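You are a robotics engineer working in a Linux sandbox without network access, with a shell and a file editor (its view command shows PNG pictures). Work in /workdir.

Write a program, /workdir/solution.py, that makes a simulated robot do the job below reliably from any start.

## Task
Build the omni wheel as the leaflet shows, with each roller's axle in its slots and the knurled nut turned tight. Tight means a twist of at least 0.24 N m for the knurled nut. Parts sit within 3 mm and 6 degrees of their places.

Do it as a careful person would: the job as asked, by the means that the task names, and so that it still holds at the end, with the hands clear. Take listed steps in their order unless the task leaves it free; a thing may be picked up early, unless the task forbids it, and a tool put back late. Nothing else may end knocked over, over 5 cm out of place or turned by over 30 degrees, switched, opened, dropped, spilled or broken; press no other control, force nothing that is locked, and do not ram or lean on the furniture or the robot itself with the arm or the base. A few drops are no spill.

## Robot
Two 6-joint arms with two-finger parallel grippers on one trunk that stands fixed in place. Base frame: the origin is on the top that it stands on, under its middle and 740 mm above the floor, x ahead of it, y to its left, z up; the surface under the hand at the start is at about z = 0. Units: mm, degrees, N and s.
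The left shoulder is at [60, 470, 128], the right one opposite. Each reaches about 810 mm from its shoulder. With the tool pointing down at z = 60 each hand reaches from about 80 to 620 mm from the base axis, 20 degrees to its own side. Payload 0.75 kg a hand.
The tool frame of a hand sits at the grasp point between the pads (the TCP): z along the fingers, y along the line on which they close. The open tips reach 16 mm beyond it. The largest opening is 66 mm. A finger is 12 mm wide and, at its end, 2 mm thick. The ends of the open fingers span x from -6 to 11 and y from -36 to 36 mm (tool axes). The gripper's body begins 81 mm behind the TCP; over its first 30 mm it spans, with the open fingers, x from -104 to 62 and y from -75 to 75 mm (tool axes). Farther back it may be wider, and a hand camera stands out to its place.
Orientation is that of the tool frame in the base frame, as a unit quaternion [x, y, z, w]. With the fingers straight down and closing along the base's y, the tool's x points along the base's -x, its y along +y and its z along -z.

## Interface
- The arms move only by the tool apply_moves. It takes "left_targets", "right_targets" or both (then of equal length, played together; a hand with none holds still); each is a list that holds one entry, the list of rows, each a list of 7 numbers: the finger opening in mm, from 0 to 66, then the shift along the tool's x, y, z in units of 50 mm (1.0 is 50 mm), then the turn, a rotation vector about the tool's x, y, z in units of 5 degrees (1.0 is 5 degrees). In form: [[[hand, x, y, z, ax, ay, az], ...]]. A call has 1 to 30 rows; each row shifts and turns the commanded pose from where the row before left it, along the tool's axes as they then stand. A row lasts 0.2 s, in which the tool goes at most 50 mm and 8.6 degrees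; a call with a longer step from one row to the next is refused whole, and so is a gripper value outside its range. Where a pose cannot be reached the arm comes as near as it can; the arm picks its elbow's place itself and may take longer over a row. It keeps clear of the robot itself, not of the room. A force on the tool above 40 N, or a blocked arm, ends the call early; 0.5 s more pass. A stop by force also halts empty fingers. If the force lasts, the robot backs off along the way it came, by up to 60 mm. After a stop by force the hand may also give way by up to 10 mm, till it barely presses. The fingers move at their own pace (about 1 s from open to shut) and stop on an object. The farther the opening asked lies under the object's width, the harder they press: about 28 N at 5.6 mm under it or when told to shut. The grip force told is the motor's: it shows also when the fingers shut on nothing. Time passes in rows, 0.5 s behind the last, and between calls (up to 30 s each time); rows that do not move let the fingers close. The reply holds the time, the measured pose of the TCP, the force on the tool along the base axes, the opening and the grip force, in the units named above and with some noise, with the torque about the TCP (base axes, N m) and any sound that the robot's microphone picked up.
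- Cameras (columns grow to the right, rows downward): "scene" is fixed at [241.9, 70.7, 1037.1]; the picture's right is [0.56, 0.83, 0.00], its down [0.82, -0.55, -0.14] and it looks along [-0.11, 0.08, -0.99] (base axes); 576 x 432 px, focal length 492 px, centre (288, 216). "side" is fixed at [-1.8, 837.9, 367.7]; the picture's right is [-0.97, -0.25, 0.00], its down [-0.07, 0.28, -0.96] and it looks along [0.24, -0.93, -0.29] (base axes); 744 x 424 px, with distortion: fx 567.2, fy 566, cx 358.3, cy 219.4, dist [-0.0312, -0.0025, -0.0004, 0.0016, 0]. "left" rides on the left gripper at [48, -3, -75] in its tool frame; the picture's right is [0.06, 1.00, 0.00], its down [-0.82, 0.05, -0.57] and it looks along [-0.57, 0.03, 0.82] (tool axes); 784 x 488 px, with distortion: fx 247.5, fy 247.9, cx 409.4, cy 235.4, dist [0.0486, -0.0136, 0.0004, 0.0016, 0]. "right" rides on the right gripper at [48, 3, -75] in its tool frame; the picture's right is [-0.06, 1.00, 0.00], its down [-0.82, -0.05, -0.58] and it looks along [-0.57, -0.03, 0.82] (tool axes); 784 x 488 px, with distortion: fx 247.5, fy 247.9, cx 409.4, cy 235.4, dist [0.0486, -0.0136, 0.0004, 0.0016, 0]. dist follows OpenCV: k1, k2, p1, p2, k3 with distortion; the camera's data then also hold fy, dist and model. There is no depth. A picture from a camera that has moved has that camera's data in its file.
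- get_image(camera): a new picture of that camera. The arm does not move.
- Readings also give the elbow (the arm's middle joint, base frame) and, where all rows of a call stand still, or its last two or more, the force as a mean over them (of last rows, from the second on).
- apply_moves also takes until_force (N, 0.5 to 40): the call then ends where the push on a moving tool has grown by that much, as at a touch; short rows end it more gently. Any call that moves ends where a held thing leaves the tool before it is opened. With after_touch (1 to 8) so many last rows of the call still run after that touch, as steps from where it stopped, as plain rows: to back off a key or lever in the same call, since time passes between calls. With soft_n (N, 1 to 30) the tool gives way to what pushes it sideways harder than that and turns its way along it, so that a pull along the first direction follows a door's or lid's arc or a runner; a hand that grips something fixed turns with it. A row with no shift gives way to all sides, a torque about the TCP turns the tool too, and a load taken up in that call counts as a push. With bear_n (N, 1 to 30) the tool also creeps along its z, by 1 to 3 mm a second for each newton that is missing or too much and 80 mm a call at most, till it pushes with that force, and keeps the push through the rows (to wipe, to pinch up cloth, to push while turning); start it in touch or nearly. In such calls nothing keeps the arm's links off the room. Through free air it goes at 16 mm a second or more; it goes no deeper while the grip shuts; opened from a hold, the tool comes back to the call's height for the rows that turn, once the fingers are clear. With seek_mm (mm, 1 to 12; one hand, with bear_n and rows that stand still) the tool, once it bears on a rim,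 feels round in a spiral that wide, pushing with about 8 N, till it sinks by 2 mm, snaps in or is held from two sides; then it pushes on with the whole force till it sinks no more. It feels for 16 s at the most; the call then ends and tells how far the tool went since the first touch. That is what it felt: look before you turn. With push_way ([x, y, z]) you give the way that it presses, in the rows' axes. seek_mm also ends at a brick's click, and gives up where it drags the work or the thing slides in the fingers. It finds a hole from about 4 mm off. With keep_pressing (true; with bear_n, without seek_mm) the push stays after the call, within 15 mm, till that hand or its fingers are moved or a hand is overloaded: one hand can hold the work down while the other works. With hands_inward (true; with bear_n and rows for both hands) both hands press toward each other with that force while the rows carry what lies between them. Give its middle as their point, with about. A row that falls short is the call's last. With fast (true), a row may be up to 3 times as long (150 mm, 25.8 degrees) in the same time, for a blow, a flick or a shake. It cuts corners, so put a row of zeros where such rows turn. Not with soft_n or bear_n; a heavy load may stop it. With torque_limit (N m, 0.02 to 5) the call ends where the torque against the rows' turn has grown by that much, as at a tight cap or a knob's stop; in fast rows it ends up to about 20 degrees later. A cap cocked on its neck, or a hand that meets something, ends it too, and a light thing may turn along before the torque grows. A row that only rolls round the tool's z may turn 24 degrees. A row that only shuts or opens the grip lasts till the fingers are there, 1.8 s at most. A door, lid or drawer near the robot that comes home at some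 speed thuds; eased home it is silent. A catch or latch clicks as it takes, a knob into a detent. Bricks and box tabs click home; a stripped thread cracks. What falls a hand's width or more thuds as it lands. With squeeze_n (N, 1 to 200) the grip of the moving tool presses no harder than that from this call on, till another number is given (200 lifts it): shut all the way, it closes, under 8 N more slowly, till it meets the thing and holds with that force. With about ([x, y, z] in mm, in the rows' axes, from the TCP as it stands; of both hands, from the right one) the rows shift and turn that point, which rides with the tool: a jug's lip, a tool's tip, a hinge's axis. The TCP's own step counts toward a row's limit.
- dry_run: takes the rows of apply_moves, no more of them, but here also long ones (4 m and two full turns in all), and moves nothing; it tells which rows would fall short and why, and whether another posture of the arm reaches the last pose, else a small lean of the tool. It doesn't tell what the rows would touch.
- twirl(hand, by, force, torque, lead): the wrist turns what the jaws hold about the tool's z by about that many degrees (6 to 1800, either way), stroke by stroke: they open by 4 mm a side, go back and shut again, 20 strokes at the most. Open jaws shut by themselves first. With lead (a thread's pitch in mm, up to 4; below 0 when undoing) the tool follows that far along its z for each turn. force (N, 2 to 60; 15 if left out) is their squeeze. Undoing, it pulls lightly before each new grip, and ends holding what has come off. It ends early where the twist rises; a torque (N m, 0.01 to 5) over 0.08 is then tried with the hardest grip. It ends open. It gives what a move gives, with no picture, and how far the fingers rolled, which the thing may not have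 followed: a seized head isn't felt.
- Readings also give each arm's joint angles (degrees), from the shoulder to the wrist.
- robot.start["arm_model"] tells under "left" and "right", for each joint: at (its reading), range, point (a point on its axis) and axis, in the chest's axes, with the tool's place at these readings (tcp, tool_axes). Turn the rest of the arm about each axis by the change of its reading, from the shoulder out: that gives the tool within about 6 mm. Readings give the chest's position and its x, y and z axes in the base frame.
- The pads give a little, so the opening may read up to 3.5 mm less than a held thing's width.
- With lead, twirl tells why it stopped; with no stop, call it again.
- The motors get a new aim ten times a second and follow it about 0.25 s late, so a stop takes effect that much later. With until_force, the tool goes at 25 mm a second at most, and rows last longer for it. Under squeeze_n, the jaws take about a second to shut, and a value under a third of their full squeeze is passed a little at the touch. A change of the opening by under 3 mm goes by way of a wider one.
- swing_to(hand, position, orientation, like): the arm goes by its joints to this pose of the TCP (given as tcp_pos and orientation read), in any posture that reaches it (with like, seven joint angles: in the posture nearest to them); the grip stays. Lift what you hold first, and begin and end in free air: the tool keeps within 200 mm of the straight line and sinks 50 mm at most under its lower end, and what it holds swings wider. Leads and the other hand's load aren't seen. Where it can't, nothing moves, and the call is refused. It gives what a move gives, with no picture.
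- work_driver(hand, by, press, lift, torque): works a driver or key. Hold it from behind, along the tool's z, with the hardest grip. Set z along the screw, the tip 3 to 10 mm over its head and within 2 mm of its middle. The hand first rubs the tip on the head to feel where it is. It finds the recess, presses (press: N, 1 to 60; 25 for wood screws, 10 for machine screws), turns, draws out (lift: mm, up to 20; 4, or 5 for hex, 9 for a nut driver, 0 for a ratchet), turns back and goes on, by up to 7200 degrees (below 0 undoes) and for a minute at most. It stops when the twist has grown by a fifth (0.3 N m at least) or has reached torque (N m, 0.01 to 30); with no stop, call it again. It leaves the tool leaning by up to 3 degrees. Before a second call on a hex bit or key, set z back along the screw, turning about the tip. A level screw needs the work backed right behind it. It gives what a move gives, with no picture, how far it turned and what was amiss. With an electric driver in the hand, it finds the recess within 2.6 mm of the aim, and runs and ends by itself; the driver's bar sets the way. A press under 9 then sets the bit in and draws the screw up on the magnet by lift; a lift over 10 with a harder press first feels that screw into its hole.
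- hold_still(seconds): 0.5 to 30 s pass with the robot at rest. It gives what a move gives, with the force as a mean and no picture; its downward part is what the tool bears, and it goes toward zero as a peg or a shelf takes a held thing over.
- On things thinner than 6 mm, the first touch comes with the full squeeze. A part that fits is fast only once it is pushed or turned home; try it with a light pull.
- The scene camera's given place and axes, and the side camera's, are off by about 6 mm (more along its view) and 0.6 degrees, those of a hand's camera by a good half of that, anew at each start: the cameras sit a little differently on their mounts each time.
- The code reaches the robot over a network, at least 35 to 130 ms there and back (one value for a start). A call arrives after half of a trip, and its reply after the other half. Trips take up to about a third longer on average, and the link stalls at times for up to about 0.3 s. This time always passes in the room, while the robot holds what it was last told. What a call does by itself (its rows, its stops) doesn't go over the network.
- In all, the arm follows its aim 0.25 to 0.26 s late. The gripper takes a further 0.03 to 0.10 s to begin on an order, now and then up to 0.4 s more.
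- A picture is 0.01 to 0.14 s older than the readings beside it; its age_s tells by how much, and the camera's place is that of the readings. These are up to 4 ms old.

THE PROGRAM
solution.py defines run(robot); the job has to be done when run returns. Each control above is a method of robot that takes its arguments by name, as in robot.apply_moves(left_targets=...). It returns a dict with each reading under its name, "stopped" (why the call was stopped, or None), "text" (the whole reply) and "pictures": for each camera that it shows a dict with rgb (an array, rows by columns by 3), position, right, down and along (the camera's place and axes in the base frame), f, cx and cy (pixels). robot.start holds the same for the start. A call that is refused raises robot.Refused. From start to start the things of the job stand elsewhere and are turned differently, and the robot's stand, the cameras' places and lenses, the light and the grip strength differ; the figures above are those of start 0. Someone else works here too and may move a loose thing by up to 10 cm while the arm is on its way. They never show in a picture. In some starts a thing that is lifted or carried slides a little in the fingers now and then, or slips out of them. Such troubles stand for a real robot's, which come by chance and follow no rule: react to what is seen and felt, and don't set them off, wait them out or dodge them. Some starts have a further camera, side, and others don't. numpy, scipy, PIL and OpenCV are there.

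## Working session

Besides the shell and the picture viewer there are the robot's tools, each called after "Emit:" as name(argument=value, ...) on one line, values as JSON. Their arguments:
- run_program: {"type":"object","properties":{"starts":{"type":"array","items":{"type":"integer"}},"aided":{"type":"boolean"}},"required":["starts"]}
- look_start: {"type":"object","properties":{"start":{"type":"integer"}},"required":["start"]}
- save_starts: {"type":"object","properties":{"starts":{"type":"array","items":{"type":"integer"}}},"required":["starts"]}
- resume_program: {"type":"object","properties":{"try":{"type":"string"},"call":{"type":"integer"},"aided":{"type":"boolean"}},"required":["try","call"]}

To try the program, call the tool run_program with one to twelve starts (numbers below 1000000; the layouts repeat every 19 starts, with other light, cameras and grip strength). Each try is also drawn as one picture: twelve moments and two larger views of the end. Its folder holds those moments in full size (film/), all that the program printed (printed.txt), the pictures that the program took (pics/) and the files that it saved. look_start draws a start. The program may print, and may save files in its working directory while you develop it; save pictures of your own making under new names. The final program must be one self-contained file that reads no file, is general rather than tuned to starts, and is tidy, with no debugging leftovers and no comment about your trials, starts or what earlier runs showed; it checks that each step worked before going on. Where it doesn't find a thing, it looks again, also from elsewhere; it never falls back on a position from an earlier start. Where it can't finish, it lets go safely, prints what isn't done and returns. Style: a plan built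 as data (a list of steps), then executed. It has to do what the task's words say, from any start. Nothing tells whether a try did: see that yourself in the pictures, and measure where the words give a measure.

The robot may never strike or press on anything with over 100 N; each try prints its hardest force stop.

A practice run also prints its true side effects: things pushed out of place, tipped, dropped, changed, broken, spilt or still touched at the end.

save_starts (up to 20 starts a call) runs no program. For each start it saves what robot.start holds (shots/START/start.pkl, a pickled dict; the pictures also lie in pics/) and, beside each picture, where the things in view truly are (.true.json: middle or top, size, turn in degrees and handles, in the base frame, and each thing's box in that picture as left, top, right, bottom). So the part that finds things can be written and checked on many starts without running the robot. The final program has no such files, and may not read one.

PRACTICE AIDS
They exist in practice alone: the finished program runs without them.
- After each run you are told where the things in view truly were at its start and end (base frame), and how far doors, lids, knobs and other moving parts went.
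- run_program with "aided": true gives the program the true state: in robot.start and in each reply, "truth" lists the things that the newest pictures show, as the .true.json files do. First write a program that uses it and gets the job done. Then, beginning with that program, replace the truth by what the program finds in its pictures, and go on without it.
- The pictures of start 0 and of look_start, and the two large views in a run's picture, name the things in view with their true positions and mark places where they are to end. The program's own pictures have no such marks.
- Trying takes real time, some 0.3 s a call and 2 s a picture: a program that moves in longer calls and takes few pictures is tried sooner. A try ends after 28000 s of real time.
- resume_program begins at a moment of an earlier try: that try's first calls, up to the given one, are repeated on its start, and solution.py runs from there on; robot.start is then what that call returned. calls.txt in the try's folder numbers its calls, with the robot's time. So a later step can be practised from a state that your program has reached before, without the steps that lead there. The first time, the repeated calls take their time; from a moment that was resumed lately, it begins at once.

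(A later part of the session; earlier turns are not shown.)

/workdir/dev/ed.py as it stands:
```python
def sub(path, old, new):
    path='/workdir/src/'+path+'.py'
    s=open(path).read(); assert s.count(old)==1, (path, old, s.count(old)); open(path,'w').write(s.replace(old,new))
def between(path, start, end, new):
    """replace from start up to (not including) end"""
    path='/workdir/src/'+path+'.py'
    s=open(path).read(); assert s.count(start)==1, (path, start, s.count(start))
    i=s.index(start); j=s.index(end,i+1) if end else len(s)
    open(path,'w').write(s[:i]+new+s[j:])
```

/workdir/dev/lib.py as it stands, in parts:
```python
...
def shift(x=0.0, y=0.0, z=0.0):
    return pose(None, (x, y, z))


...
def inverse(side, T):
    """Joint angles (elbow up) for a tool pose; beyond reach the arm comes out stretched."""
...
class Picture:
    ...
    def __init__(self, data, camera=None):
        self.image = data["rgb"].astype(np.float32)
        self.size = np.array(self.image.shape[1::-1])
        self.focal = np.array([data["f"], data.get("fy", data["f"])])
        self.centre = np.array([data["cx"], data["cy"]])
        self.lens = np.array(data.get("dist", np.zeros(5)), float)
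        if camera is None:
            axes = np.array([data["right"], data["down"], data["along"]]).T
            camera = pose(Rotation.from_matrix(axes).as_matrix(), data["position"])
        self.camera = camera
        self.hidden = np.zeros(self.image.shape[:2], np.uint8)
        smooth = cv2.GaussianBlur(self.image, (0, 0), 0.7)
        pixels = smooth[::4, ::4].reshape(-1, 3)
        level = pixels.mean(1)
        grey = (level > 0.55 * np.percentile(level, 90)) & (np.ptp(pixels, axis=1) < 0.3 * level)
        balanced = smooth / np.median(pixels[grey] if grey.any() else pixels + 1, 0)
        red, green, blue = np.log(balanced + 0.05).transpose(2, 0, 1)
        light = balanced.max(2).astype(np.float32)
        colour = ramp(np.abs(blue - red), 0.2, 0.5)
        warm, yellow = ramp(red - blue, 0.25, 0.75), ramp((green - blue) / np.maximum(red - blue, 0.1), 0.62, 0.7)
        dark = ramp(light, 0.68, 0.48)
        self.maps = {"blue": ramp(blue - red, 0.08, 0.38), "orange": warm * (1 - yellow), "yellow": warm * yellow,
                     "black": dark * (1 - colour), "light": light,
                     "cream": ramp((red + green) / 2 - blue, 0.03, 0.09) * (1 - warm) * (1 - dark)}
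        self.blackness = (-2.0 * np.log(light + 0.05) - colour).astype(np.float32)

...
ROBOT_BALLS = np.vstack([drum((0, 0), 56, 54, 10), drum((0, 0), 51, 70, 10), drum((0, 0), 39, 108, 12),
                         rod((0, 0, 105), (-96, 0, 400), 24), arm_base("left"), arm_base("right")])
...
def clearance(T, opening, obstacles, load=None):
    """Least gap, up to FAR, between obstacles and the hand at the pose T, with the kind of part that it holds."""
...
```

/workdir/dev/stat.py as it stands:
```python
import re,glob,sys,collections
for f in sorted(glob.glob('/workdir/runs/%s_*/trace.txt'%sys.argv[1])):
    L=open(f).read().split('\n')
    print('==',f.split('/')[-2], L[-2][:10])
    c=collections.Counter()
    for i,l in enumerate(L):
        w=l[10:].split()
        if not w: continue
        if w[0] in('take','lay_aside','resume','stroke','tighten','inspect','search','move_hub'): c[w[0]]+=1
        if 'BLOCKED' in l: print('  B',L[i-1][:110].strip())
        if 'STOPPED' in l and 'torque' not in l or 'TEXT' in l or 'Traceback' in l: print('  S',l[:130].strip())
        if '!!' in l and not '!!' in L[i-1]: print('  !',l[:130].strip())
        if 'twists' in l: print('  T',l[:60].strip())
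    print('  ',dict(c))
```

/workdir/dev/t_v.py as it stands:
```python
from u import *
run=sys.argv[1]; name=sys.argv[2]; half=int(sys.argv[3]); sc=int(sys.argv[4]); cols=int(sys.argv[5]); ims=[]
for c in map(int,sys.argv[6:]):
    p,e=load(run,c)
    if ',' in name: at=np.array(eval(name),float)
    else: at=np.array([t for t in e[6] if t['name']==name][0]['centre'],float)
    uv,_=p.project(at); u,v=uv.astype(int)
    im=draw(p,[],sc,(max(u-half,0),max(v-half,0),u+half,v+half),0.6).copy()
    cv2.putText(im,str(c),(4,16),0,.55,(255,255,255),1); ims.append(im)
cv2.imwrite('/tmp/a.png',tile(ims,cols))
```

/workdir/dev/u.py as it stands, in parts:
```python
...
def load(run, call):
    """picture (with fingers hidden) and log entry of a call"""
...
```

```bash
cd /workdir; python3 - <<'E'
import sys; sys.path.insert(0,'dev')
from ed import *
sub('b_vision','np.ptp(pixels, axis=1) < 0.3 * level','np.ptp(pixels, axis=1) < 0.65 * level')
E
awk '($1>=172 && $1<=270) || $1>=395' runs/035_start86/trace.txt | grep -v "fit \|free_hands\|survey\|overlook\|set_grip\|seat \|see_load\|put_down\|search" | cut -c1-200 | sed 's/ t0.0)/)/g' | awk '!(/nudge/ && $1<395)' | head -100 | tail -78
```

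```text
209   376   take left roller@(230.8 158.9 16.5 h103.2)
209   376     approach left roller@(230.8 158.9 16.5 h103.2)
210   381         move right to (270.0 -470.0 250.0 h180.0) miss [ 4.6  1.3 -4.5] roll 0
211   385         move left to (230.6 151.4 92.5 h88.2) miss [ 2.5 -1.2  0.5] roll 30
212   385         notice [holder@(253.8 182.3 0.0 h0.3) roller@(203.3 150.0 16.5 h38.4 t1.2) roller@(229.8 156.3 16.8 h133.6 t1.2)]
213   390         move left to (234.1 154.4 96.8 h148.6 t1.2) miss [1.9 0.9 0.2] roll -30
214   390         notice [holder@(253.4 182.3 0.0 h0.2) roller@(203.0 150.1 16.5 h37.8 t2.6)]
215   393         move left to (205.9 149.4 94.0 h94.9 t2.6) miss [ 0.2 -1.1 -2.5] roll 20
216   393         notice [holder@(253.6 182.1 0.0 h0.3)]
216   393       !! approach the roller is not where it was
216   393     !! take the roller is not where it was
216   393   !! add_roller the roller is not where it was
217   397         move left to (270.0 470.0 250.0 h180.0) miss [ 4.1  2.2 -3.2] roll 1
218   397         notice [holder@(251.1 181.7 0.0 h0.5) upper hub@(253.8 -261.7 0.0 h39.1) roller@(230.8 158.9 16.5 h102.0) nut@(53.0 -168.0 0.0 h0.0) lower hub@(192.7 -24.9 0.0 h4
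218   397 inspect
219   404     move right to (197.0 -10.5 105.0 h-106.6) miss [ 2.9 -0.2  2.7] roll -0
220   404     notice [lower hub@(192.6 -24.7 0.0 h45.0)]
220   404   = {0, 1, 4} False None
220   404 add_roller
220   404   take left roller@(230.8 158.9 16.5 h102.0)
220   404     approach left roller@(230.8 158.9 16.5 h102.0)
221   411         move right to (270.0 -470.0 250.0 h180.0) miss [ 4.5 -0.3 -3.5] roll 0
222   415         move left to (230.4 151.4 92.5 h87.0) miss [ 1.9 -1.5 -1.1] roll 31
223   415         notice [holder@(253.4 182.3 0.0 h0.3) roller@(201.6 148.9 16.5 h38.6 t5.5)]
223   415       !! approach the roller is not where it was
223   415     !! take the roller is not where it was
223   415   !! add_roller the roller is not where it was
224   419         move left to (270.0 470.0 250.0 h180.0) miss [ 5.6 -0.5 -3. ] roll -0
225   419         notice [holder@(251.2 181.7 0.0 h0.5) upper hub@(253.8 -261.8 0.0 h39.1) nut@(53.1 -168.2 0.0 h0.0) lower hub@(192.7 -24.9 0.0 h45.4)]
225   419 inspect
226   426     move right to (197.0 -10.5 105.0 h-106.6) miss [ 1.4 -0.9  0.4] roll -0
227   426     notice [lower hub@(192.5 -24.7 0.0 h45.0)]
227   426   = {0, 1, 4} False None
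227   426 add_roller
228   432         move right to (270.0 -470.0 250.0 h180.0) miss [ 4.7 -0.1 -3.4] roll 0
229   432         notice [holder@(251.2 181.6 0.0 h0.4) upper hub@(253.8 -261.7 0.0 h39.1) nut@(53.1 -168.2 0.0 h0.0) lower hub@(192.6 -24.8 0.0 h45.4)]
230   436       move left to (340.1 394.9 230.0 h165.0) miss [ 2.7 -0.5  0.4] roll 0
231   436       notice [holder@(255.5 182.8 0.0 h-179.8)]
232   439       move left to (246.4 247.8 230.0 h130.0) miss [ 0.3  1.3 -0.9] roll 0
233   439       notice [holder@(254.7 182.4 0.0 h0.2)]
234   442       move left to (110.4 184.4 230.0 h100.0) miss [ 0.4  0.1 -1.6] roll -0
235   442       notice [holder@(253.1 182.6 0.0 h0.1) lower hub@(193.6 -24.3 0.0 h45.0)]
236   445       move left to (-39.2 197.5 230.0 h70.0) miss [ 1.1 -0.8 -0.7] roll 0
237   445       notice []
238   451       move left to (270.0 470.0 250.0 h180.0) miss [ 3.8  1.3 -3.1] roll 0
239   454       move right to (340.1 -394.9 230.0 h-165.0) miss [1.6 1.3 2.3] roll -0
240   454       notice [upper hub@(255.5 -262.3 0.0 h39.0)]
241   457       move right to (246.4 -247.8 230.0 h-130.0) miss [ 1.3 -0.6 -0.6] roll -0
242   457       notice [upper hub@(254.7 -261.3 0.0 h39.0) nut@(55.2 -166.7 0.0 h0.0)]
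243   459       move right to (110.4 -184.4 230.0 h-100.0) miss [-0.7 -0.3 -0.2] roll -0
244   459       notice [upper hub@(253.4 -261.0 0.0 h39.0) nut@(54.1 -166.1 0.0 h-0.0) lower hub@(193.4 -24.6 0.0 h44.8)]
245   462       move right to (-39.2 -197.5 230.0 h-70.0) miss [ 1.2 -0.1  0.2] roll 0
246   462       notice [nut@(53.1 -166.1 0.0 h0.0)]
247   469       move right to (270.0 -470.0 250.0 h180.0) miss [ 2.5  0.2 -4.8] roll -0
248   472       move left to (465.7 361.3 230.0 h165.0) miss [ 0.9 -0.2  1.8] roll -0
249   472       notice []
250   475       move left to (330.0 148.3 230.0 h130.0) miss [ 1.5 -1.1  1.2] roll -0
251   475       notice [holder@(255.1 181.8 0.0 h0.0) lower hub@(194.0 -25.1 0.0 h44.8)]
252   478       move left to (132.9 56.4 230.0 h100.0) miss [ 2.5 -1.1  0.8] roll 0
253   478       notice [holder@(252.7 182.3 0.0 h0.1) nut@(53.1 -166.5 0.0 h-0.0) lower hub@(192.7 -24.6 0.0 h45.0)]
254   484       move left to (270.0 470.0 250.0 h180.0) miss [ 3.9  0.5 -3.6] roll 0
255   487       move right to (465.7 -361.3 230.0 h-165.0) miss [1.8 1.7 2.1] roll 0
256   487       notice []
257   490       move right to (330.0 -148.3 230.0 h-130.0) miss [-1.3  0.4  1.9] roll -0
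258   490       notice [lower hub@(194.2 -25.1 0.0 h45.0)]
259   493       move right to (132.9 -56.4 230.0 h-100.0) miss [ 1.9  0.2 -4.3] roll -0
260   493       notice [holder@(254.3 182.2 0.0 h0.3) lower hub@(192.9 -24.5 0.0 h44.7)]
261   498       move right to (270.0 -470.0 250.0 h180.0) miss [ 2.6  1.  -4.1] roll 0
262   505       move left to (340.1 394.9 230.0 h15.0) miss [-1.7 -0.5  0.8] roll 150
263   505       notice []
264   508       move left to (246.4 247.8 230.0 h-20.0) miss [-2.1 -1.2 -0.9] roll 150
265   508       notice [holder@(253.5 180.5 0.0 h0.2) roller@(50.5 305.3 11.5 h-0.0)]
265   508   take left roller@(50.5 305.3 11.5 h-0.0)
265   508     approach left roller@(50.5 305.3 11.5 h-0.0)
265   508         !! move there is no clear way for the left hand
265   508       !! approach there is no clear way for the left hand
265   508     !! take there is no clear way for the left hand
265   508   !! add_roller there is no clear way for the left hand
```

View /workdir/runs/035_start86/film.png

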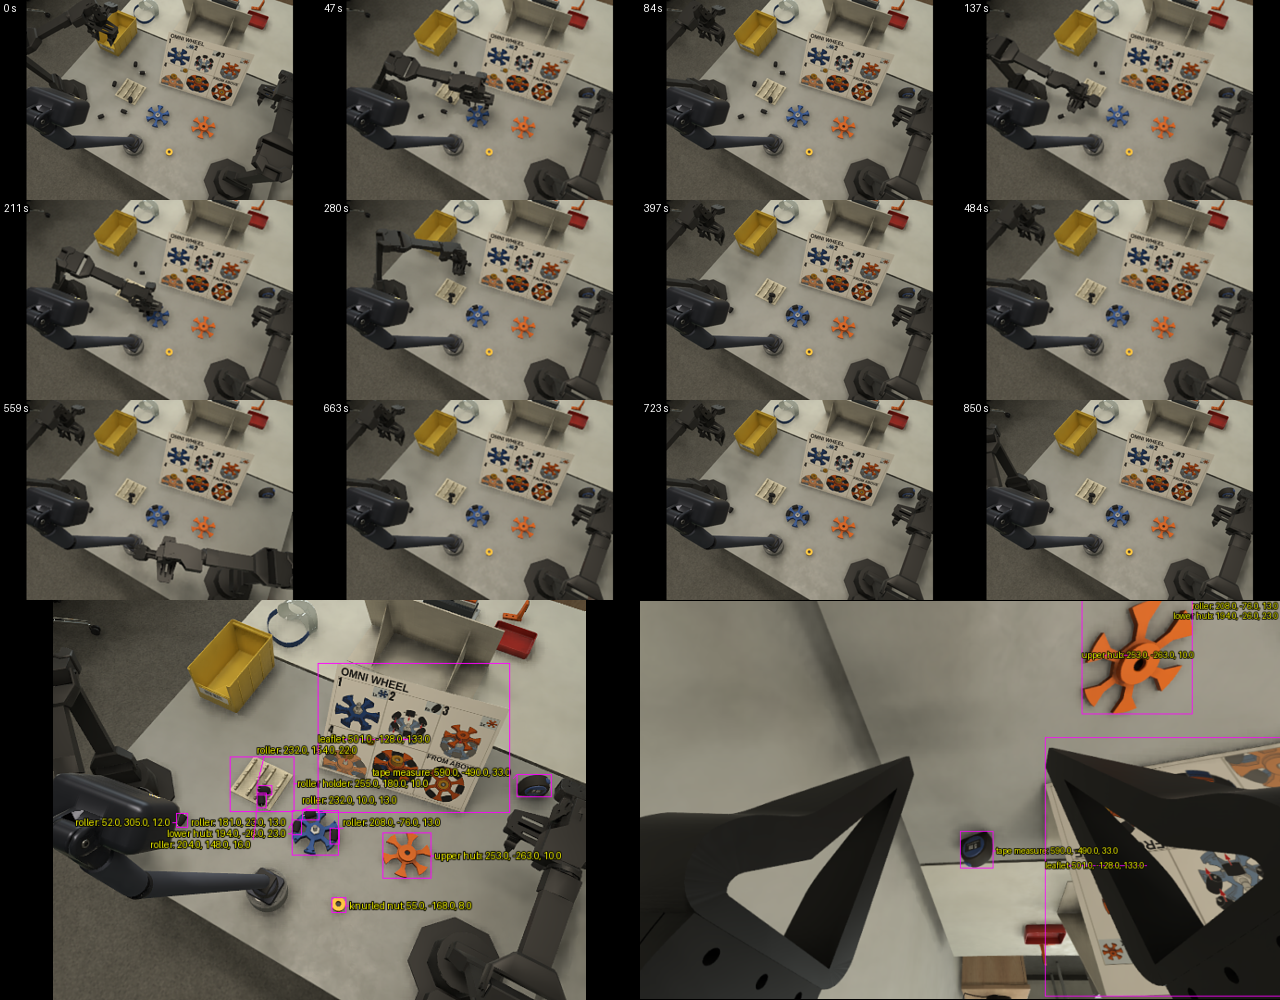

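```bash
cd /workdir; awk '$1>=390' runs/035_start86/trace.txt | grep -v "fit \|free_hands\|survey\|overlook\|set_grip\|seat \|see_load\|put_down\|search" | cut -c1-260 | sed 's/ t0.0)/)/g' | head -48; grep -n "roller@(5[0-9]\.\|roller@(4[0-9]\." runs/027_start48/trace.txt | head -5 | cut -c1-200; python3 - <<'E'
import pickle
L=pickle.load(open('/workdir/runs/035_start86/log.pkl','rb'))
for e in L[:2]: print(e[0],[(t['centre'],t['yaw'],t['tilt']) for t in e[6] if t['name'] in('roller',)])
E
```

```text
390   790       move right to (270.0 -470.0 250.0 h180.0) miss [ 1.7  1.6 -5.1] roll 0
391   796       move left to (340.1 394.9 230.0 h15.0) miss [ 0.8 -1.5  2. ] roll 151
392   796       notice []
393   799       move left to (246.4 247.8 230.0 h-20.0) miss [ 0.1 -2.1  2.5] roll 150
394   799       notice [holder@(253.9 180.3 0.0 h0.2) roller@(50.8 305.2 11.5 h-1.0)]
394   799   take left roller@(50.8 305.2 11.5 h-1.0)
394   799     approach left roller@(50.8 305.2 11.5 h-1.0)
395   803         move left to (11.4 295.3 75.8 h14.0 t30.0) miss [1.9 0.1 1. ] roll 64
396   803         notice [roller@(49.7 308.7 11.5 h0.2)]
397   805         move left to (7.1 309.5 79.3 h0.2 t30.0) miss [ 1.5 -0.6  0.1] roll 74
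398   805         notice [roller@(49.7 309.0 11.5 h0.4)]
398   805       = [roller@(49.7 309.0 11.5 h0.4) hold(6.7,(41.1 309.9 20.4 h0.4 t30.0),37,23)]
399   807       TEXT left hand out of reach, approached as far as the arm can: row 3 (row 3: the arm would meet the robot's body; short by 3.0 mm and 0.0 degrees)
399   807       lower h38.0 miss [  2.1  -1.4 -23.5  -1.3  -0.9   0. ] F[-3.3 -1.7  1.4]
400   811         nudge h31.0 miss [ 1.4 -3.3 -4.7 -1.6 -1.7  0.2] F[-0.7  1.3  4.8]
401   812         nudge h25.0 miss [  1.6  -3.5 -10.3  -1.6  -1.7   0.1] F[-0.4  1.3  4.1]
402   814         nudge h20.0 miss [  1.5  -3.2 -14.6  -1.6  -1.8   0.1] F[-1.4  1.   4.3]
402   814       descend BLOCKED
404   819       resume
406   821       move left to (7.1 309.7 79.3 h0.4 t30.0) miss [ 1.1 -0.1 -1.9] roll 74
407   823       TEXT left hand out of reach, approached as far as the arm can: row 5 (row 5: the arm would meet the robot's body; short by 6.0 mm and 0.0 degrees)
407   823       lower h38.0 miss [  1.2   0.5 -19.9  -1.   -0.6  -0.2] F[-1.   0.4  4.3]
408   826         nudge h31.0 miss [ 0.4 -1.9 -0.8 -0.9 -0.7  0.2] F[-1.5  0.3  4.9]
409   827         nudge h25.0 miss [ 0.7 -3.  -5.7 -0.8 -0.6  0.2] F[-1.6 -0.2  4.4]
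410   829         nudge h20.0 miss [ 0.9 -2.3 -9.7 -0.8 -0.8  0. ] F[-0.2  0.5  3.6]
411   831         nudge h13.0 miss [  1.   -2.6 -16.3  -0.8  -0.8   0. ] F[-0.6  1.2  4.1]
411   831       descend BLOCKED
413   836       resume
415   838       move left to (7.1 309.7 79.3 h0.4 t30.0) miss [-0.6 -1.  -0.5] roll 73
416   839       TEXT left hand out of reach, approached as far as the arm can: row 3 (row 3: the arm would meet the robot's body; short by 6.0 mm and 0.0 degrees)
416   839       lower h38.0 miss [ -1.1   0.3 -19.2  -0.2  -0.7  -0.1] F[-0.6  0.2  4.2]
417   842         nudge h31.0 miss [ 1.  -2.7 -1.4 -0.2 -1.   0.3] F[-1.  -0.4  4.4]
418   844         nudge h25.0 miss [ 1.4 -3.2 -6.3 -0.2 -1.   0.3] F[-1.6 -0.3  4.2]
419   846         nudge h20.0 miss [  1.6  -3.5 -11.   -0.   -0.9   0.3] F[-1.2  0.3  4.7]
419   846       descend BLOCKED
421   850     !! take the fingers do not get round the roller
421   850   !! add_roller the fingers do not get round the roller
421   850         resume
422   850         !! move there is no clear way for the left hand
422   850         !! move there is no clear way for the left hand
422   850         !! move there is no clear way for the left hand
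422   850         !! move there is no clear way for the left hand
422   850         !! move there is no clear way for the left hand
422   850         !! move there is no clear way for the left hand
422   850         !! move there is no clear way for the left hand
422   850         !! move there is no clear way for the left hand
422   850         !! move there is no clear way for the left hand
422   850         !! move there is no clear way for the left hand
11:  7    14         notice [holder@(249.0 176.4 0.0 h-0.6 t0.0) upper hub@(243.4 -265.2 0.0 h38.4 t0.0) roller@(383.1 179.1 11.5 h120.9 t0.0) roller@(44.0 232.6 11.5 h141.5 t0.0) roller@(124.7 140.9 
47: 38    76         notice [holder@(255.0 181.0 0.0 h-0.6 t0.0) upper hub@(249.4 -260.8 0.0 h38.4 t0.0) roller@(389.1 183.5 11.5 h120.8 t0.0) roller@(50.0 237.0 11.5 h141.4 t0.0) roller@(130.8 145.3 
76: 45    97         notice [holder@(255.0 180.8 0.0 h-0.7 t0.0) upper hub@(249.5 -260.8 0.0 h38.4 t0.0) roller@(389.1 183.5 11.5 h120.8 t0.0) roller@(50.0 237.0 11.5 h141.4 t0.0) roller@(130.8 145.3 
126: 79   151   take left roller@(50.0 237.0 11.5 h141.4 t0.0)
127: 79   151     approach left roller@(50.0 237.0 11.5 h141.4 t0.0)
7 [([389.0, 184.0, 12.0], 121.0, 0), ([248.0, 285.0, 12.0], -162.0, 0), ([204.0, 148.0, 17.0], 32.0, 0), ([48.0, 234.0, 12.0], -38.0, 0), ([422.0, 251.0, 12.0], 26.0, 0), ([130.0, 143.0, 12.0], 96.0, 0)]
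9 [([389.0, 184.0, 12.0], 121.0, 0), ([248.0, 285.0, 12.0], -162.0, 0), ([204.0, 148.0, 17.0], 32.0, 0), ([48.0, 234.0, 12.0], -38.0, 0), ([422.0, 251.0, 12.0], 26.0, 0), ([130.0, 143.0, 12.0], 96.0, 0)]
```

```bash
cd /workdir; python3 - <<'E'
import pickle
L=pickle.load(open('/workdir/runs/035_start86/log.pkl','rb'))
last=None
for e in L:
    r=[(t['centre'],t['yaw']) for t in e[6] or [] if t['name']=='roller' and t['centre'][0]<100]
    if r and r!=last: print(e[0],e[1],e[2][-2:],r); last=r
E
awk '$1>=38 && $1<=90' runs/035_start86/trace.txt | grep -v "fit \|free_hands\|survey\|overlook\|set_grip\|seat \|see_load\|put_down\|search\|nudge" | cut -c1-160 | sed 's/ t0.0)/)/g' | head -40
```

```text
7 scene ['search', 'overlook'] [([48.0, 234.0, 12.0], -38.0)]
82 left ['take', 'approach'] [([52.0, 305.0, 12.0], -180.0)]
 39    79     move right to (192.7 -25.5 80.0 h-106.6) miss [0.5 2.4 2. ] roll 0
 41    84         move right to (270.0 -470.0 250.0 h180.0) miss [ 6.2 -0.7 -6.2] roll -0
 42    84         notice [holder@(251.3 181.7 0.0 h0.4) upper hub@(253.8 -261.8 0.0 h39.0) roller@(387.6 187.0 11.5 h121.8) roller@(44.1 234.7 11
 42    84   = [ 1.   0.4  0.  -3.1 -0.2  1.6] [ 1.   0.6 -0.4 -1.8 -0.2 -0.7] scene [-9.8  2.8  0. ]
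 42    84 inspect
 43    91     move right to (197.0 -11.0 105.0 h-106.6) miss [ 2.6 -1.2  2.9] roll 0
 44    91     notice [lower hub@(192.5 -25.5 0.0 h44.9)]
 44    91   = set() False None
 44    91 add_roller
 44    91   take right roller@(418.0 -490.0 11.5 h33.4)
 44    91     approach right roller@(418.0 -490.0 11.5 h33.4)
 45    99         move right to (420.5 -488.4 87.5 h-146.6) miss [ 0.5  0.4 -1.1] roll -37
 46    99         notice []
 46    99       !! approach the roller is not where it was
 46    99     !! take the roller is not where it was
 46    99   !! add_roller the roller is not where it was
 47   102         move right to (270.0 -470.0 250.0 h180.0) miss [ 4.1 -1.1 -3.5] roll -0
 48   102         notice [holder@(251.3 181.7 0.0 h0.4) upper hub@(253.8 -261.8 0.0 h39.1) roller@(387.6 187.0 11.5 h121.8) roller@(44.1 234.6 11
 48   102 inspect
 49   109     move right to (197.0 -11.1 105.0 h-106.6) miss [ 1.6 -0.6  1.7] roll 0
 50   109     notice [lower hub@(192.6 -25.3 0.0 h45.0)]
 50   109   = set() False None
 50   109 add_roller
 50   109   take left roller@(126.9 144.4 11.5 h98.8)
 50   109     approach left roller@(126.9 144.4 11.5 h98.8)
 51   116         move right to (270.0 -470.0 250.0 h180.0) miss [ 4.2 -0.4 -3.6] roll -0
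 52   120         move left to (127.3 141.4 87.5 h98.8) miss [ 1.5 -1.1  2.2] roll 3
 53   120         notice [roller@(128.6 145.8 11.5 h96.8) roller@(202.4 150.9 16.5 h31.3 t2.0)]
 53   120       = [roller@(128.6 145.8 11.5 h96.8) hold(0.0,(129.0 142.8 19.5 h96.8),37,23)]
 54   122       move left to (129.0 142.8 87.5 h96.8) miss [ 0.2 -0.2 -2.5] roll 5
 55   124       lower h38.0 miss [ 1.1 -0.4 -1.  -0.  -0.8  0.2] F[ 0.  -1.8  3. ]
 61   132       descend ok
 66   140     move left to (231.7 9.3 74.0 h135.2 t1.6) miss [1.8 3.  2.4] roll -24
 68   142     lower h30.0 miss [ 0.8  0.   1.3 -0.2 -0.3  0.1] F[ 1.2 -1.2  3.5]
 76   150     descend ok
 80   155 add_roller
 80   155   take left roller@(44.1 234.6 11.5 h143.7)
 80   155     approach left roller@(44.1 234.6 11.5 h143.7)
 81   159         move left to (46.5 232.9 87.5 h143.7) miss [ 1.6  1.8 -4.5] roll -57
 82   159         notice [roller@(50.3 308.6 11.5 h0.9)]
```

```bash
cd /workdir/dev; python3 ../build.py >/dev/null; python3 t_v.py 035_start86 218,151,17 70 3 4 212 214 216 223 231 233 251 260; cat > t_c.py <<'E'
from u import *
L=pickle.load(open('/workdir/runs/035_start86/log.pkl','rb'))
e=[e for e in L if e[0]==398][0]; T=e[3]
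print([(t['centre'],t['yaw'],t['tilt']) for t in [e for e in L if e[0]==214][0][6] if t['name']=='roller'])
for h in (68,61,50,35,20,0): print(h,[round(clearance(T@shift(z=68-h),o,ROBOT_BALLS),1) for o in (37,66)], inverse('left',T@shift(z=68-h)).round())
E
python3 t_c.py; cat ../build.py; grep -n "^39[89]\|^40[0-3]" ../runs/035_start86/calls.txt | cut -c1-200
```

```text
[([208.0, -76.0, 13.0], -165.0, 30), ([181.0, 23.0, 13.0], -165.0, 0), ([204.0, 148.0, 16.0], 38.0, 5), ([52.0, 305.0, 12.0], -180.0, 150), ([232.0, 154.0, 22.0], -53.0, 115), ([232.0, 10.0, 13.0], 135.0, 0)]
68 [30.0, 30.0] [133. -16. 142. -22.  75. -36.]
61 [30.0, 30.0] [133. -16. 143. -22.  73. -36.]
50 [30.0, 30.0] [132. -15. 145. -23.  71. -36.]
35 [30.0, 30.0] [130. -13. 147. -24.  67. -36.]
20 [28.6, 21.1] [128. -12. 149. -26.  63. -35.]
0 [14.4, 10.3] [126.  -9. 151. -28.  58. -34.]
import sys, glob
parts = sorted(glob.glob('src/*.py'))
extra = sys.argv[1:]
if extra and extra[0].startswith('upto='):
    parts = [p for p in parts if p[4] <= extra[0][5]]; extra = extra[1:]
text = ''.join(open(p).read() for p in parts + extra)
open('solution.py', 'w').write(text.rstrip('\n') + '\n')
open('dev/lib.py', 'w').write(''.join(open(p).read() for p in sorted(glob.glob('src/*.py'))))
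398:398 805.5 s get_image
399:399 806.8 s apply_moves
400:400 810.6 s apply_moves
401:401 812.3 s apply_moves
402:402 814.5 s apply_moves
403:403 816.8 s apply_movesTraceback (most recent call last):
  File "/workdir/dev/../build.py", line 8, in <module>
    open('dev/lib.py', 'w').write(''.join(open(p).read() for p in sorted(glob.glob('src/*.py'))))
    ~~~~^^^^^^^^^^^^^^^^^^^
FileNotFoundError: [Errno 2] No such file or directory: 'dev/lib.py'
```

View /tmp/a.png

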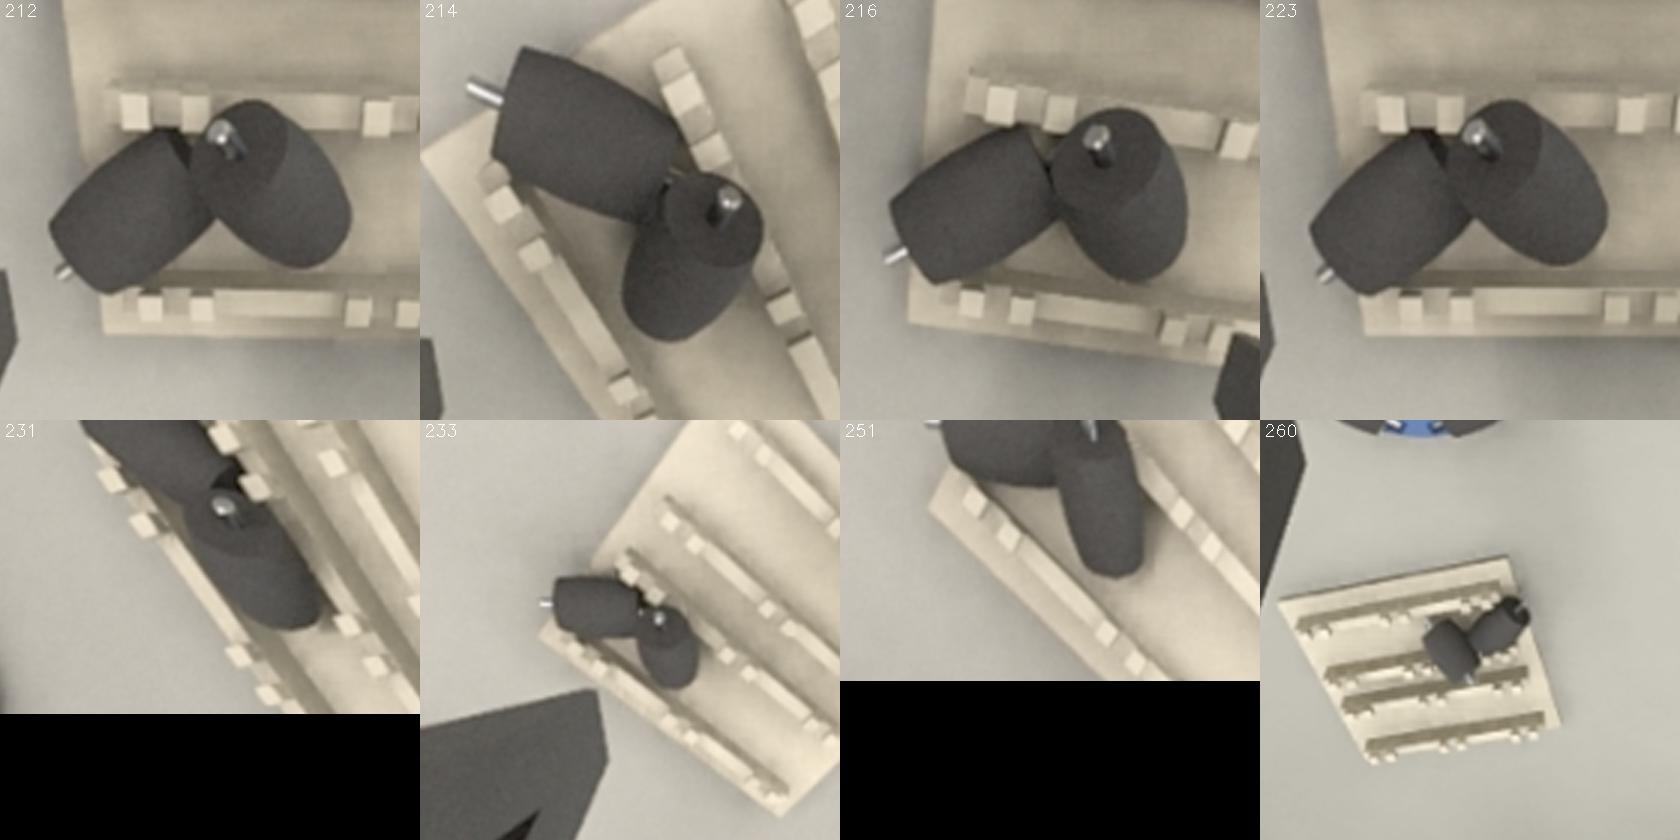

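```bash
cd /workdir; rm -f dev/solution.py; python3 build.py dev/debug.py dev/drops.py; grep -l "dry_run" runs/*/solution.py dev/*.py 2>/dev/null | head; grep -h -i "would\|posture" runs/00*/printed.txt runs/01*/printed.txt runs/02*/printed.txt | cut -c1-330 | sort | uniq | head -14; grep -h "would meet" runs/*/trace.txt | cut -c1-220 | awk '{$1="";$2="";print}' | sort | uniq -c | sort -rn | head; grep -l "would meet" runs/*/trace.txt
```

```text
runs/025_start23/solution.py
runs/025_start4/solution.py
runs/025_start42/solution.py
runs/026_start23/solution.py
runs/026_start4/solution.py
runs/026_start42/solution.py
dev/t_land2.py
     left hand would fall short: row 18, 19, 20, 21, 22, 23, 24, 25, 26, 27, 28, 29 (row 18: the arm would meet the robot's body; short by 8.0 mm and 1.0 degrees; no clear posture reaches the last pose from here)
     left hand would fall short: row 18, 19, 20, 21, 22, 23, 24, 25, 26, 27, 28, 29 (row 18: the arm would meet the robot's body; short by 8.0 mm and 1.0 degrees; no clear posture reaches the last pose from here; it does with the tool turned by [1.0, 30.0, 0.0] degrees about the base axes)
     left hand would fall short: row 20, 21, 22, 23, 24, 25, 26, 27, 28, 29 (row 20: the arm would meet the robot's body; short by 5.0 mm and 1.0 degrees; no clear posture reaches the last pose from here)
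     left hand would fall short: row 20, 21, 22, 23, 24, 25, 26, 27, 28, 29 (row 20: the arm would meet the robot's body; short by 6.0 mm and 1.0 degrees; no clear posture reaches the last pose from here)
     left hand would fall short: row 20, 21, 22, 23, 24, 25, 26, 27, 28, 29 (row 20: the arm would meet the robot's body; short by 7.0 mm and 1.0 degrees; no clear posture reaches the last pose from here)
     left hand would fall short: row 21, 22, 23, 24, 25, 26, 27, 28, 29 (row 21: the arm would meet the robot's body; short by 3.0 mm and 0.0 degrees; no clear posture reaches the last pose from here; it does with the tool turned by [-21.0, 22.0, 0.0] degrees about the base axes)
     left hand would fall short: row 21, 22, 23, 24, 25, 26, 27, 28, 29 (row 21: the arm would meet the robot's body; short by 4.0 mm and 0.0 degrees; no clear posture reaches the last pose from here; it does with the tool turned by [-21.0, 22.0, 0.0] degrees about the base axes)
     left hand would fall short: row 21, 22, 23, 24, 25, 26, 27, 28, 29 (row 21: the arm would meet the robot's body; short by 5.0 mm and 1.0 degrees; no clear posture reaches the last pose from here)
     left hand would fall short: row 21, 22, 23, 24, 25, 26, 27, 28, 29 (row 21: the arm would meet the robot's body; short by 6.0 mm and 1.0 degrees; no clear posture reaches the last pose from here)
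     left hand would fall short: row 22, 23, 24, 25, 26, 27, 28, 29 (row 22: the arm would meet the robot's body; short by 10.0 mm and 1.0 degrees; no clear posture reaches the last pose from here; it does with the tool turned by [-21.0, 22.0, 0.0] degrees about the base axes)
     left hand would fall short: row 22, 23, 24, 25, 26, 27, 28, 29 (row 22: the arm would meet the robot's body; short by 3.0 mm and 0.0 degrees; no clear posture reaches the last pose from here)
     left hand would fall short: row 22, 23, 24, 25, 26, 27, 28, 29 (row 22: the arm would meet the robot's body; short by 4.0 mm and 0.0 degrees; no clear posture reaches the last pose from here)
     left hand would fall short: row 22, 23, 24, 25, 26, 27, 28, 29 (row 22: the arm would meet the robot's body; short by 5.0 mm and 1.0 degrees; no clear posture reaches the last pose from here)
     left hand would fall short: row 23, 24, 25, 26, 27, 28, 29 (row 23: the arm would meet the robot's body; short by 3.0 mm and 0.0 degrees; no clear posture reaches the last pose from here)
      5   TEXT right hand out of reach, approached as far as the arm can: row 1 (row 1: the arm would meet the robot's body; short by 4.0 mm and 1.0 degrees)
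      4   TEXT right hand out of reach, approached as far as the arm can: row 4 (row 4: the arm would meet the robot's body; short by 6.0 mm and 1.0 degrees)
      2   TEXT right hand out of reach, approached as far as the arm can: row 13 (row 13: the arm would meet the robot's body; short by 9.0 mm and 1.0 degrees)
      2   TEXT right hand out of reach, approached as far as the arm can: row 1 (row 1: the arm would meet the robot's body; short by 4.0 mm and 0.0 degrees)
      1   TEXT right hand out of reach, approached as far as the arm can: row 4 (row 4: the arm would meet the robot's body; short by 6.0 mm and 2.0 degrees)
      1   TEXT right hand out of reach, approached as far as the arm can: row 4 (row 4: the arm would meet the robot's body; short by 5.0 mm and 1.0 degrees)
      1   TEXT right hand out of reach, approached as far as the arm can: row 26 (row 26: the arm would meet the robot's body; short by 7.0 mm and 2.0 degrees)
      1   TEXT right hand out of reach, approached as far as the arm can: row 22 (row 22: the arm would meet the robot's body; short by 5.0 mm and 2.0 degrees)
      1   TEXT right hand out of reach, approached as far as the arm can: row 13 (row 13: the arm would meet the robot's body; short by 8.0 mm and 1.0 degrees)
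      1   TEXT right hand out of reach, approached as far as the arm can: row 13 (row 13: the arm would meet the robot's body; short by 10.0 mm and 1.0 degrees)
runs/027_start46/trace.txt
runs/027_start48/trace.txt
runs/035_start86/trace.txt
```

```bash
cd /workdir; python3 dev/stat.py 035 | grep -v "^  B\|test drop" | cut -c1-130 | awk '/^==/{p=($2 !~ /start(76|81|84|85|86)$/)} p' | head -60
```

```text
== 035_start77 519   886 
  T 515   873   = twists 0.40 true [([201.0, -57.0, 43.0], 46.0,
   {'search': 6, 'resume': 6, 'inspect': 6, 'take': 13, 'lay_aside': 3, 'stroke': 7, 'tighten': 1}
== 035_start78 544   917 
  ! 84   155     !! take the fingers did not close on the roller
  S 366   629     STOPPED stopped in row 9 (right hand): the held thing left the tool; the commanded pose is now the measured one
  ! 366   629     !! take stopped in row 9 (right hand): the held thing left the tool; the commanded pose is now the measured one
  T 538   902   = twists 0.42 true [([327.0, -77.0, 43.0], 62.0,
   {'search': 7, 'resume': 6, 'inspect': 7, 'take': 15, 'lay_aside': 4, 'stroke': 8, 'tighten': 1}
== 035_start79 609  1044 
  ! 336   594       !! approach the upper hub is not where it was
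  ! 557   938     !! move there is no clear way for the left hand
  T 605  1031   = twists 0.44 true [([196.0, 63.0, 43.0], -46.0,
   {'search': 8, 'resume': 7, 'inspect': 9, 'take': 16, 'lay_aside': 2, 'move_hub': 1, 'stroke': 7, 'tighten': 2}
== 035_start80 520   882 
  ! 27    54   !! calibrate the views of the lower hub do not agree
  T 515   868   = twists 0.44 true [([264.0, -13.0, 43.0], 66.0,
   {'search': 8, 'resume': 7, 'inspect': 6, 'take': 13, 'lay_aside': 2, 'stroke': 7, 'tighten': 1}
== 035_start82 577   940 
  ! 97   166       !! approach the roller is not where it was
  ! 272   445   !! inspect the lower hub is not where it was
  T 571   921   = twists 0.42 true [([202.0, 39.0, 43.0], -39.0,
   {'search': 6, 'resume': 5, 'inspect': 7, 'move_hub': 1, 'take': 15, 'lay_aside': 4, 'stroke': 7, 'tighten': 1}
== 035_start83 580   937 
  ! 275   449     !! take the fingers did not close on the upper hub
  T 545   865   = twists 0.00 true [([324.0, 2.0, 43.0], -81.0,
  T 576   924   = twists 0.00 0.43 true [([323.0, 1.0, 43.0], -8
   {'search': 6, 'resume': 7, 'inspect': 6, 'take': 12, 'lay_aside': 1, 'stroke': 7, 'tighten': 2}
== 035_start87 543   882 
  T 538   868   = twists 0.44 true [([301.0, 5.0, 43.0], -76.0,
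   {'search': 5, 'resume': 6, 'inspect': 5, 'take': 13, 'lay_aside': 4, 'stroke': 7, 'tighten': 1}
```

```bash
cd /workdir; show(){ echo "--- $1"; awk -v a=$2 -v b=$3 '$1>=a && $1<=b' runs/035_start$1/trace.txt | grep -v "free_hands\|survey\|overlook\|search" | cut -c1-175 | sed 's/ t0.0)/)/g'; }; show 78 74 85; show 78 357 367; show 79 553 560; show 82 262 273 | grep -v nudge; show 83 266 276
```

```text
--- 78
 74   141           fit blue fit((350.2 -62.0 -0.2 h47.7 t0.2),103,0.97)
 74   141         notice [roller@(230.9 -29.8 11.5 h166.9) lower hub@(350.2 -62.0 0.0 h47.7)]
 74   141       = [roller@(230.9 -29.8 11.5 h-13.1) hold(0.2,(233.8 -30.5 19.5 h166.9),37,23)]
 75   143       move right to (233.8 -30.5 87.5 h166.9) miss [ 0.4 -0.8  2. ] roll 82
 76   145       lower h38.0 miss [ 0.3 -0.  -0.2  0.1  0.2  0.2] F[0.  2.5 3.3]
 77   146         nudge h31.0 miss [ 0.4 -1.2  0.4  0.2  0.3  0.3] F[-0.6  0.   4.1]
 78   147         nudge h25.0 miss [-0.6 -0.1  0.5  0.2  0.3  0.2] F[0.3 0.6 3.6]
 79   148         nudge h20.0 miss [-0.5  0.7 -0.8  0.1  0.3  0.2] F[0.7 2.2 3.4]
 80   150         nudge h13.0 miss [-0.6 -0.6  0.1  0.1  0.2  0.2] F[1.1 1.7 3.5]
 81   151         nudge h6.0 miss [-0.2 -0.2 -0.2  0.1  0.3  0.2] F[-0.1  2.2  3.3]
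 82   153         nudge h0.0 miss [-0.2 -0.4  0.   0.1  0.3  0.2] F[0.6 1.7 4.2]
 82   153       descend ok
 84   155       set_grip 15.5 -> 16.1
 84   155     !! take the fingers did not close on the roller
 84   155   !! add_roller the fingers did not close on the roller
--- 78
357   614         notice [nut@(350.5 -225.1 0.0 h0.0)]
357   614       = [nut@(350.5 -225.1 0.0 h0.0) hold(0.0,(350.8 -224.8 19.0 h-135.0),50,34)]
358   616       lower h38.0 miss [ 1.  -1.4 -0.9  0.1 -0.3 -0.4] F[1.5 0.6 4. ]
359   618         nudge h31.0 miss [ 0.5 -0.3 -0.3  0.1 -0.8 -0.4] F[ 0.  -0.1  4.5]
360   619         nudge h25.0 miss [-0.1  0.3  0.6  0.1 -0.5 -0. ] F[ 0.7 -0.2  3.1]
361   620         nudge h20.0 miss [-0.5  0.4 -0.   0.1 -0.7 -0. ] F[1.3 1.8 4.3]
362   622         nudge h13.0 miss [ 0.   0.6 -0.6  0.1 -0.7 -0. ] F[1.8 2.  4.3]
363   623         nudge h6.0 miss [-0.4 -0.6  0.2  0.3 -0.8  0.5] F[1.3 1.4 4.1]
364   624         nudge h0.0 miss [-0.3 -0.  -0.2  0.2 -0.4  0.2] F[1.7 0.6 4.6]
364   624       descend ok
365   626       set_grip 26.5 -> 32.5
366   629     STOPPED stopped in row 9 (right hand): the held thing left the tool; the commanded pose is now the measured one
366   629     !! take stopped in row 9 (right hand): the held thing left the tool; the commanded pose is now the measured one
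366   629   !! start_nut stopped in row 9 (right hand): the held thing left the tool; the commanded pose is now the measured one
--- 79
553   934         nudge h4.5 miss [ 0.8  0.  -1.5 -1.1  0.4 -0.1] F[-0.5 -3.1  3.2]
554   935         nudge h2.0 miss [ 1.2  0.8 -0.2 -1.2  0.4 -0.1] F[-0.9 -0.3  2.8]
554   935       descend ok
555   935       fit orange fit((198.9 62.7 16.6 h66.2 t0.8),265,0.88)
555   935       see_nut 35.4 true [([196.0, 62.0, 43.0], -32.0, 0)]
556   937     turn 4 stop False roll 119 twist 0.02 F[0.6 3.4 2.3] (200.3 62.8 56.7 h136.2 t1.3) q[74.91 43.34 55.29 0.50 82.02]
557   938     set_grip 0.0 -> 32.2
557   938     !! move there is no clear way for the left hand
557   938   !! tighten there is no clear way for the left hand
558   939     set_grip 74.0 -> 66.0
559   941     set_grip 40.2 -> 40.2
--- 82
266   436     descend ok
267   438     set_grip 33.0 -> 32.9
270   442     fit blue fit((212.0 68.9 0.6 h53.5 t0.3),262,0.78)
270   442     seat True [ 0.5 -0.3 -1.6  0.   1.2  0.4] 52 0.71
270   442 inspect
271   445     move left to (217.4 54.9 105.0 h110.8) miss [ 0.6 -2.8 -2.3] roll -0
272   445     fit blue fit((211.8 68.6 0.1 h53.7 t0.3),212,0.49)
272   445   !! inspect the lower hub is not where it was
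273   450         move left to (270.0 470.0 250.0 h180.0) miss [ 5.3 -0.2 -5.7] roll 0
--- 83
266   436       move right to (384.8 -194.7 94.5 h-144.9) miss [3.4 0.1 1.3] roll 5
267   438       lower h38.0 miss [ 1.6 -0.2 -0.9  0.  -0.7  0.1] F[2.3 2.1 3.5]
268   440         nudge h31.0 miss [ 0.2 -0.3  1.9 -0.  -0.8  0.5] F[2.2 1.5 4.2]
269   441         nudge h25.0 miss [-0.   0.4  0.4 -0.2 -1.  -0.1] F[1.7 1.6 4.2]
270   442         nudge h20.0 miss [ 0.1 -0.4 -1.2 -0.  -1.  -0. ] F[1.8 1.4 4.5]
271   444         nudge h13.0 miss [-0.8 -0.2 -1.4 -0.  -1.1  0.1] F[2.1 1.2 3.1]
272   445         nudge h6.0 miss [-0.5  0.2  0.6 -0.  -1.   0.1] F[1.6 2.6 5.1]
273   447         nudge h0.0 miss [ 0.2 -0.   1.1 -0.  -1.   0.1] F[2.3 1.8 4. ]
273   447       descend ok
275   449       set_grip 36.5 -> 49.0
275   449     !! take the fingers did not close on the upper hub
275   449   !! add_upper_hub the fingers did not close on the upper hub
276   450     set_grip 57.0 -> 57.0
```

```bash
cd /workdir; show(){ echo "--- $1"; awk -v a=$2 -v b=$3 '$1>=a && $1<=b' runs/035_start$1/trace.txt | grep -v "free_hands\|survey\|overlook\|search\|nudge\|fit " | cut -c1-150 | sed 's/ t0.0)/)/g'; }; show 83 502 524; show 83 541 562
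```

```text
--- 83
502   789       lower h18.0 miss [-1.7  0.7 -7.7 -1.9  0.1 -1. ] F[4.4 7.9 3.6]
506   795       descend ok
507   795       see_nut 35.4 true [([329.0, 3.0, 43.0], -64.0, 0)]
508   796     turn 4 stop False roll 93 twist 0.03 F[ 0.  -0.6  1.8] (329.7 4.0 53.7 h147.5 t1.6) q[60.10 41.71 59.61 -0.60 77.55]
509   798     set_grip 0.0 -> 32.9
510   802     move left to (244.2 166.9 149.8 h121.6 t3.1) miss [ 0.9  0.9 -1.7] roll 0
511   806     sweep left tip [282.9 107.  112.5] q [ 57.9  -7.6 135.4  -3.4  -2.8   2.4] F[ 4.4 -7.3 -1.5]
512   808     sweep left tip [313.3  57.6  48.2] q [ 57.9  11.1 126.9   1.6 -12.2  -2.2] F[-5.1  6.4  2.5]
517   815     press left 20 F[-3.6  1.6 34.1] q[57.59 15.12 126.96 -0.50 -15.89] aim[57.62 18.75 128.83 -0.30 -13.27]
518   816     turn 2 stop False roll 95 twist 0.25 F[-0.9 -0.3  1.4] (329.6 4.0 53.5 h145.7 t1.5) q[60.08 41.81 59.47 -0.51 77.71]
519   818     turn 2 stop False roll 97 twist 0.24 F[-0.2 -1.9  1.7] (329.5 3.9 53.5 h143.4 t1.4) q[60.08 41.82 59.44 -0.51 77.78]
520   820     turn 2 stop False roll 100 twist 0.24 F[ 0.6 -1.3  1.7] (329.4 3.8 53.4 h140.8 t1.4) q[60.12 41.81 59.46 -0.59 77.80]
521   822     turn 2 stop False roll 102 twist 0.24 F[-3.8 -6.  -0.7] (329.3 3.7 53.3 h138.4 t1.4) q[60.12 41.81 59.48 -0.59 77.81]
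522   824     turn 2 stop False roll 105 twist 0.18 F[-1.  -2.7 -0.2] (329.2 3.6 53.3 h135.6 t1.3) q[60.12 41.83 59.45 -0.59 77.88]
523   825     turn 2 stop False roll 107 twist 0.11 F[-4.9 -9.3 -0.7] (328.8 3.5 53.5 h132.9 t1.2) q[60.15 41.83 59.40 -0.58 78.02]
524   827     turn 2 stop False roll 110 twist 0.12 F[-4.4 -8.1 -0.7] (328.7 3.5 53.5 h130.6 t1.2) q[60.17 41.85 59.36 -0.61 78.08]
--- 83
541   856     set_grip 56.0 -> 56.0
542   858     sweep left tip [314.8  57.   50.7] q [ 57.7  10.9 126.5   0.9 -11.6  -1.4] F[ 0.3  0.8 -6.4]
543   861     sweep left tip [282.9 105.8 112.9] q [ 58.2  -7.5 135.3   9.6  -2.9 -10.1] F[ 3.6 -6.9 -1.8]
544   865     sweep left tip [240.3 176.7 133.9] q [ 59.9   1.  103.4  -0.5  75.5   0.2] F[-3.7  7.9 -3. ]
545   865     see_nut 35.7 true [([324.0, 2.0, 43.0], -81.0, 0)]
545   865   = twists 0.00 true [([324.0, 2.0, 43.0], -81.0, 0)] [([324.0, 2.0, 23.0], -111.0, 0)]
545   865 tighten
545   865   around_nut left -152.62 2
547   872       resume
549   875       move right to (270.0 -470.0 250.0 h180.0) miss [0.4 1.1 0.6] roll 0
550   881       move left to (322.5 5.7 103.0 h-88.0) miss [-1.6  1.   0. ] roll -152
551   881       see_nut 35.3 true [([324.0, 2.0, 43.0], -81.0, 0)]
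552   882       lower h18.0 miss [ 0.9 -1.7 -1.8  0.4 -0.1 -0. ] F[ 0.7 -3.9  4. ]
556   887       descend ok
557   887       see_nut 35.5 true [([324.0, 2.0, 43.0], -81.0, 0)]
558   889     turn 4 stop False roll -149 twist 0.01 F[-1.7  1.7  1.6] (321.8 8.2 55.7 h-91.5 t1.1) q[60.27 39.98 61.45 1.99 77.95]
559   890     set_grip 0.0 -> 32.3
560   894     move right to (224.6 -145.1 150.1 h-120.5 t0.8) miss [3.  1.2 1.8] roll 4
561   898     sweep right tip [255.5 -80.7 110. ] q [ 63.   -5.4 135.6  -0.9  -4.8   0.7] F[ 4.2  7.1 -1.5]
562   900     sweep right tip [280.2 -30.6  44.5] q [ 63.1  13.  127.   -0.2 -13.6   0.2] F[-2.2 -7.4  2. ]
```

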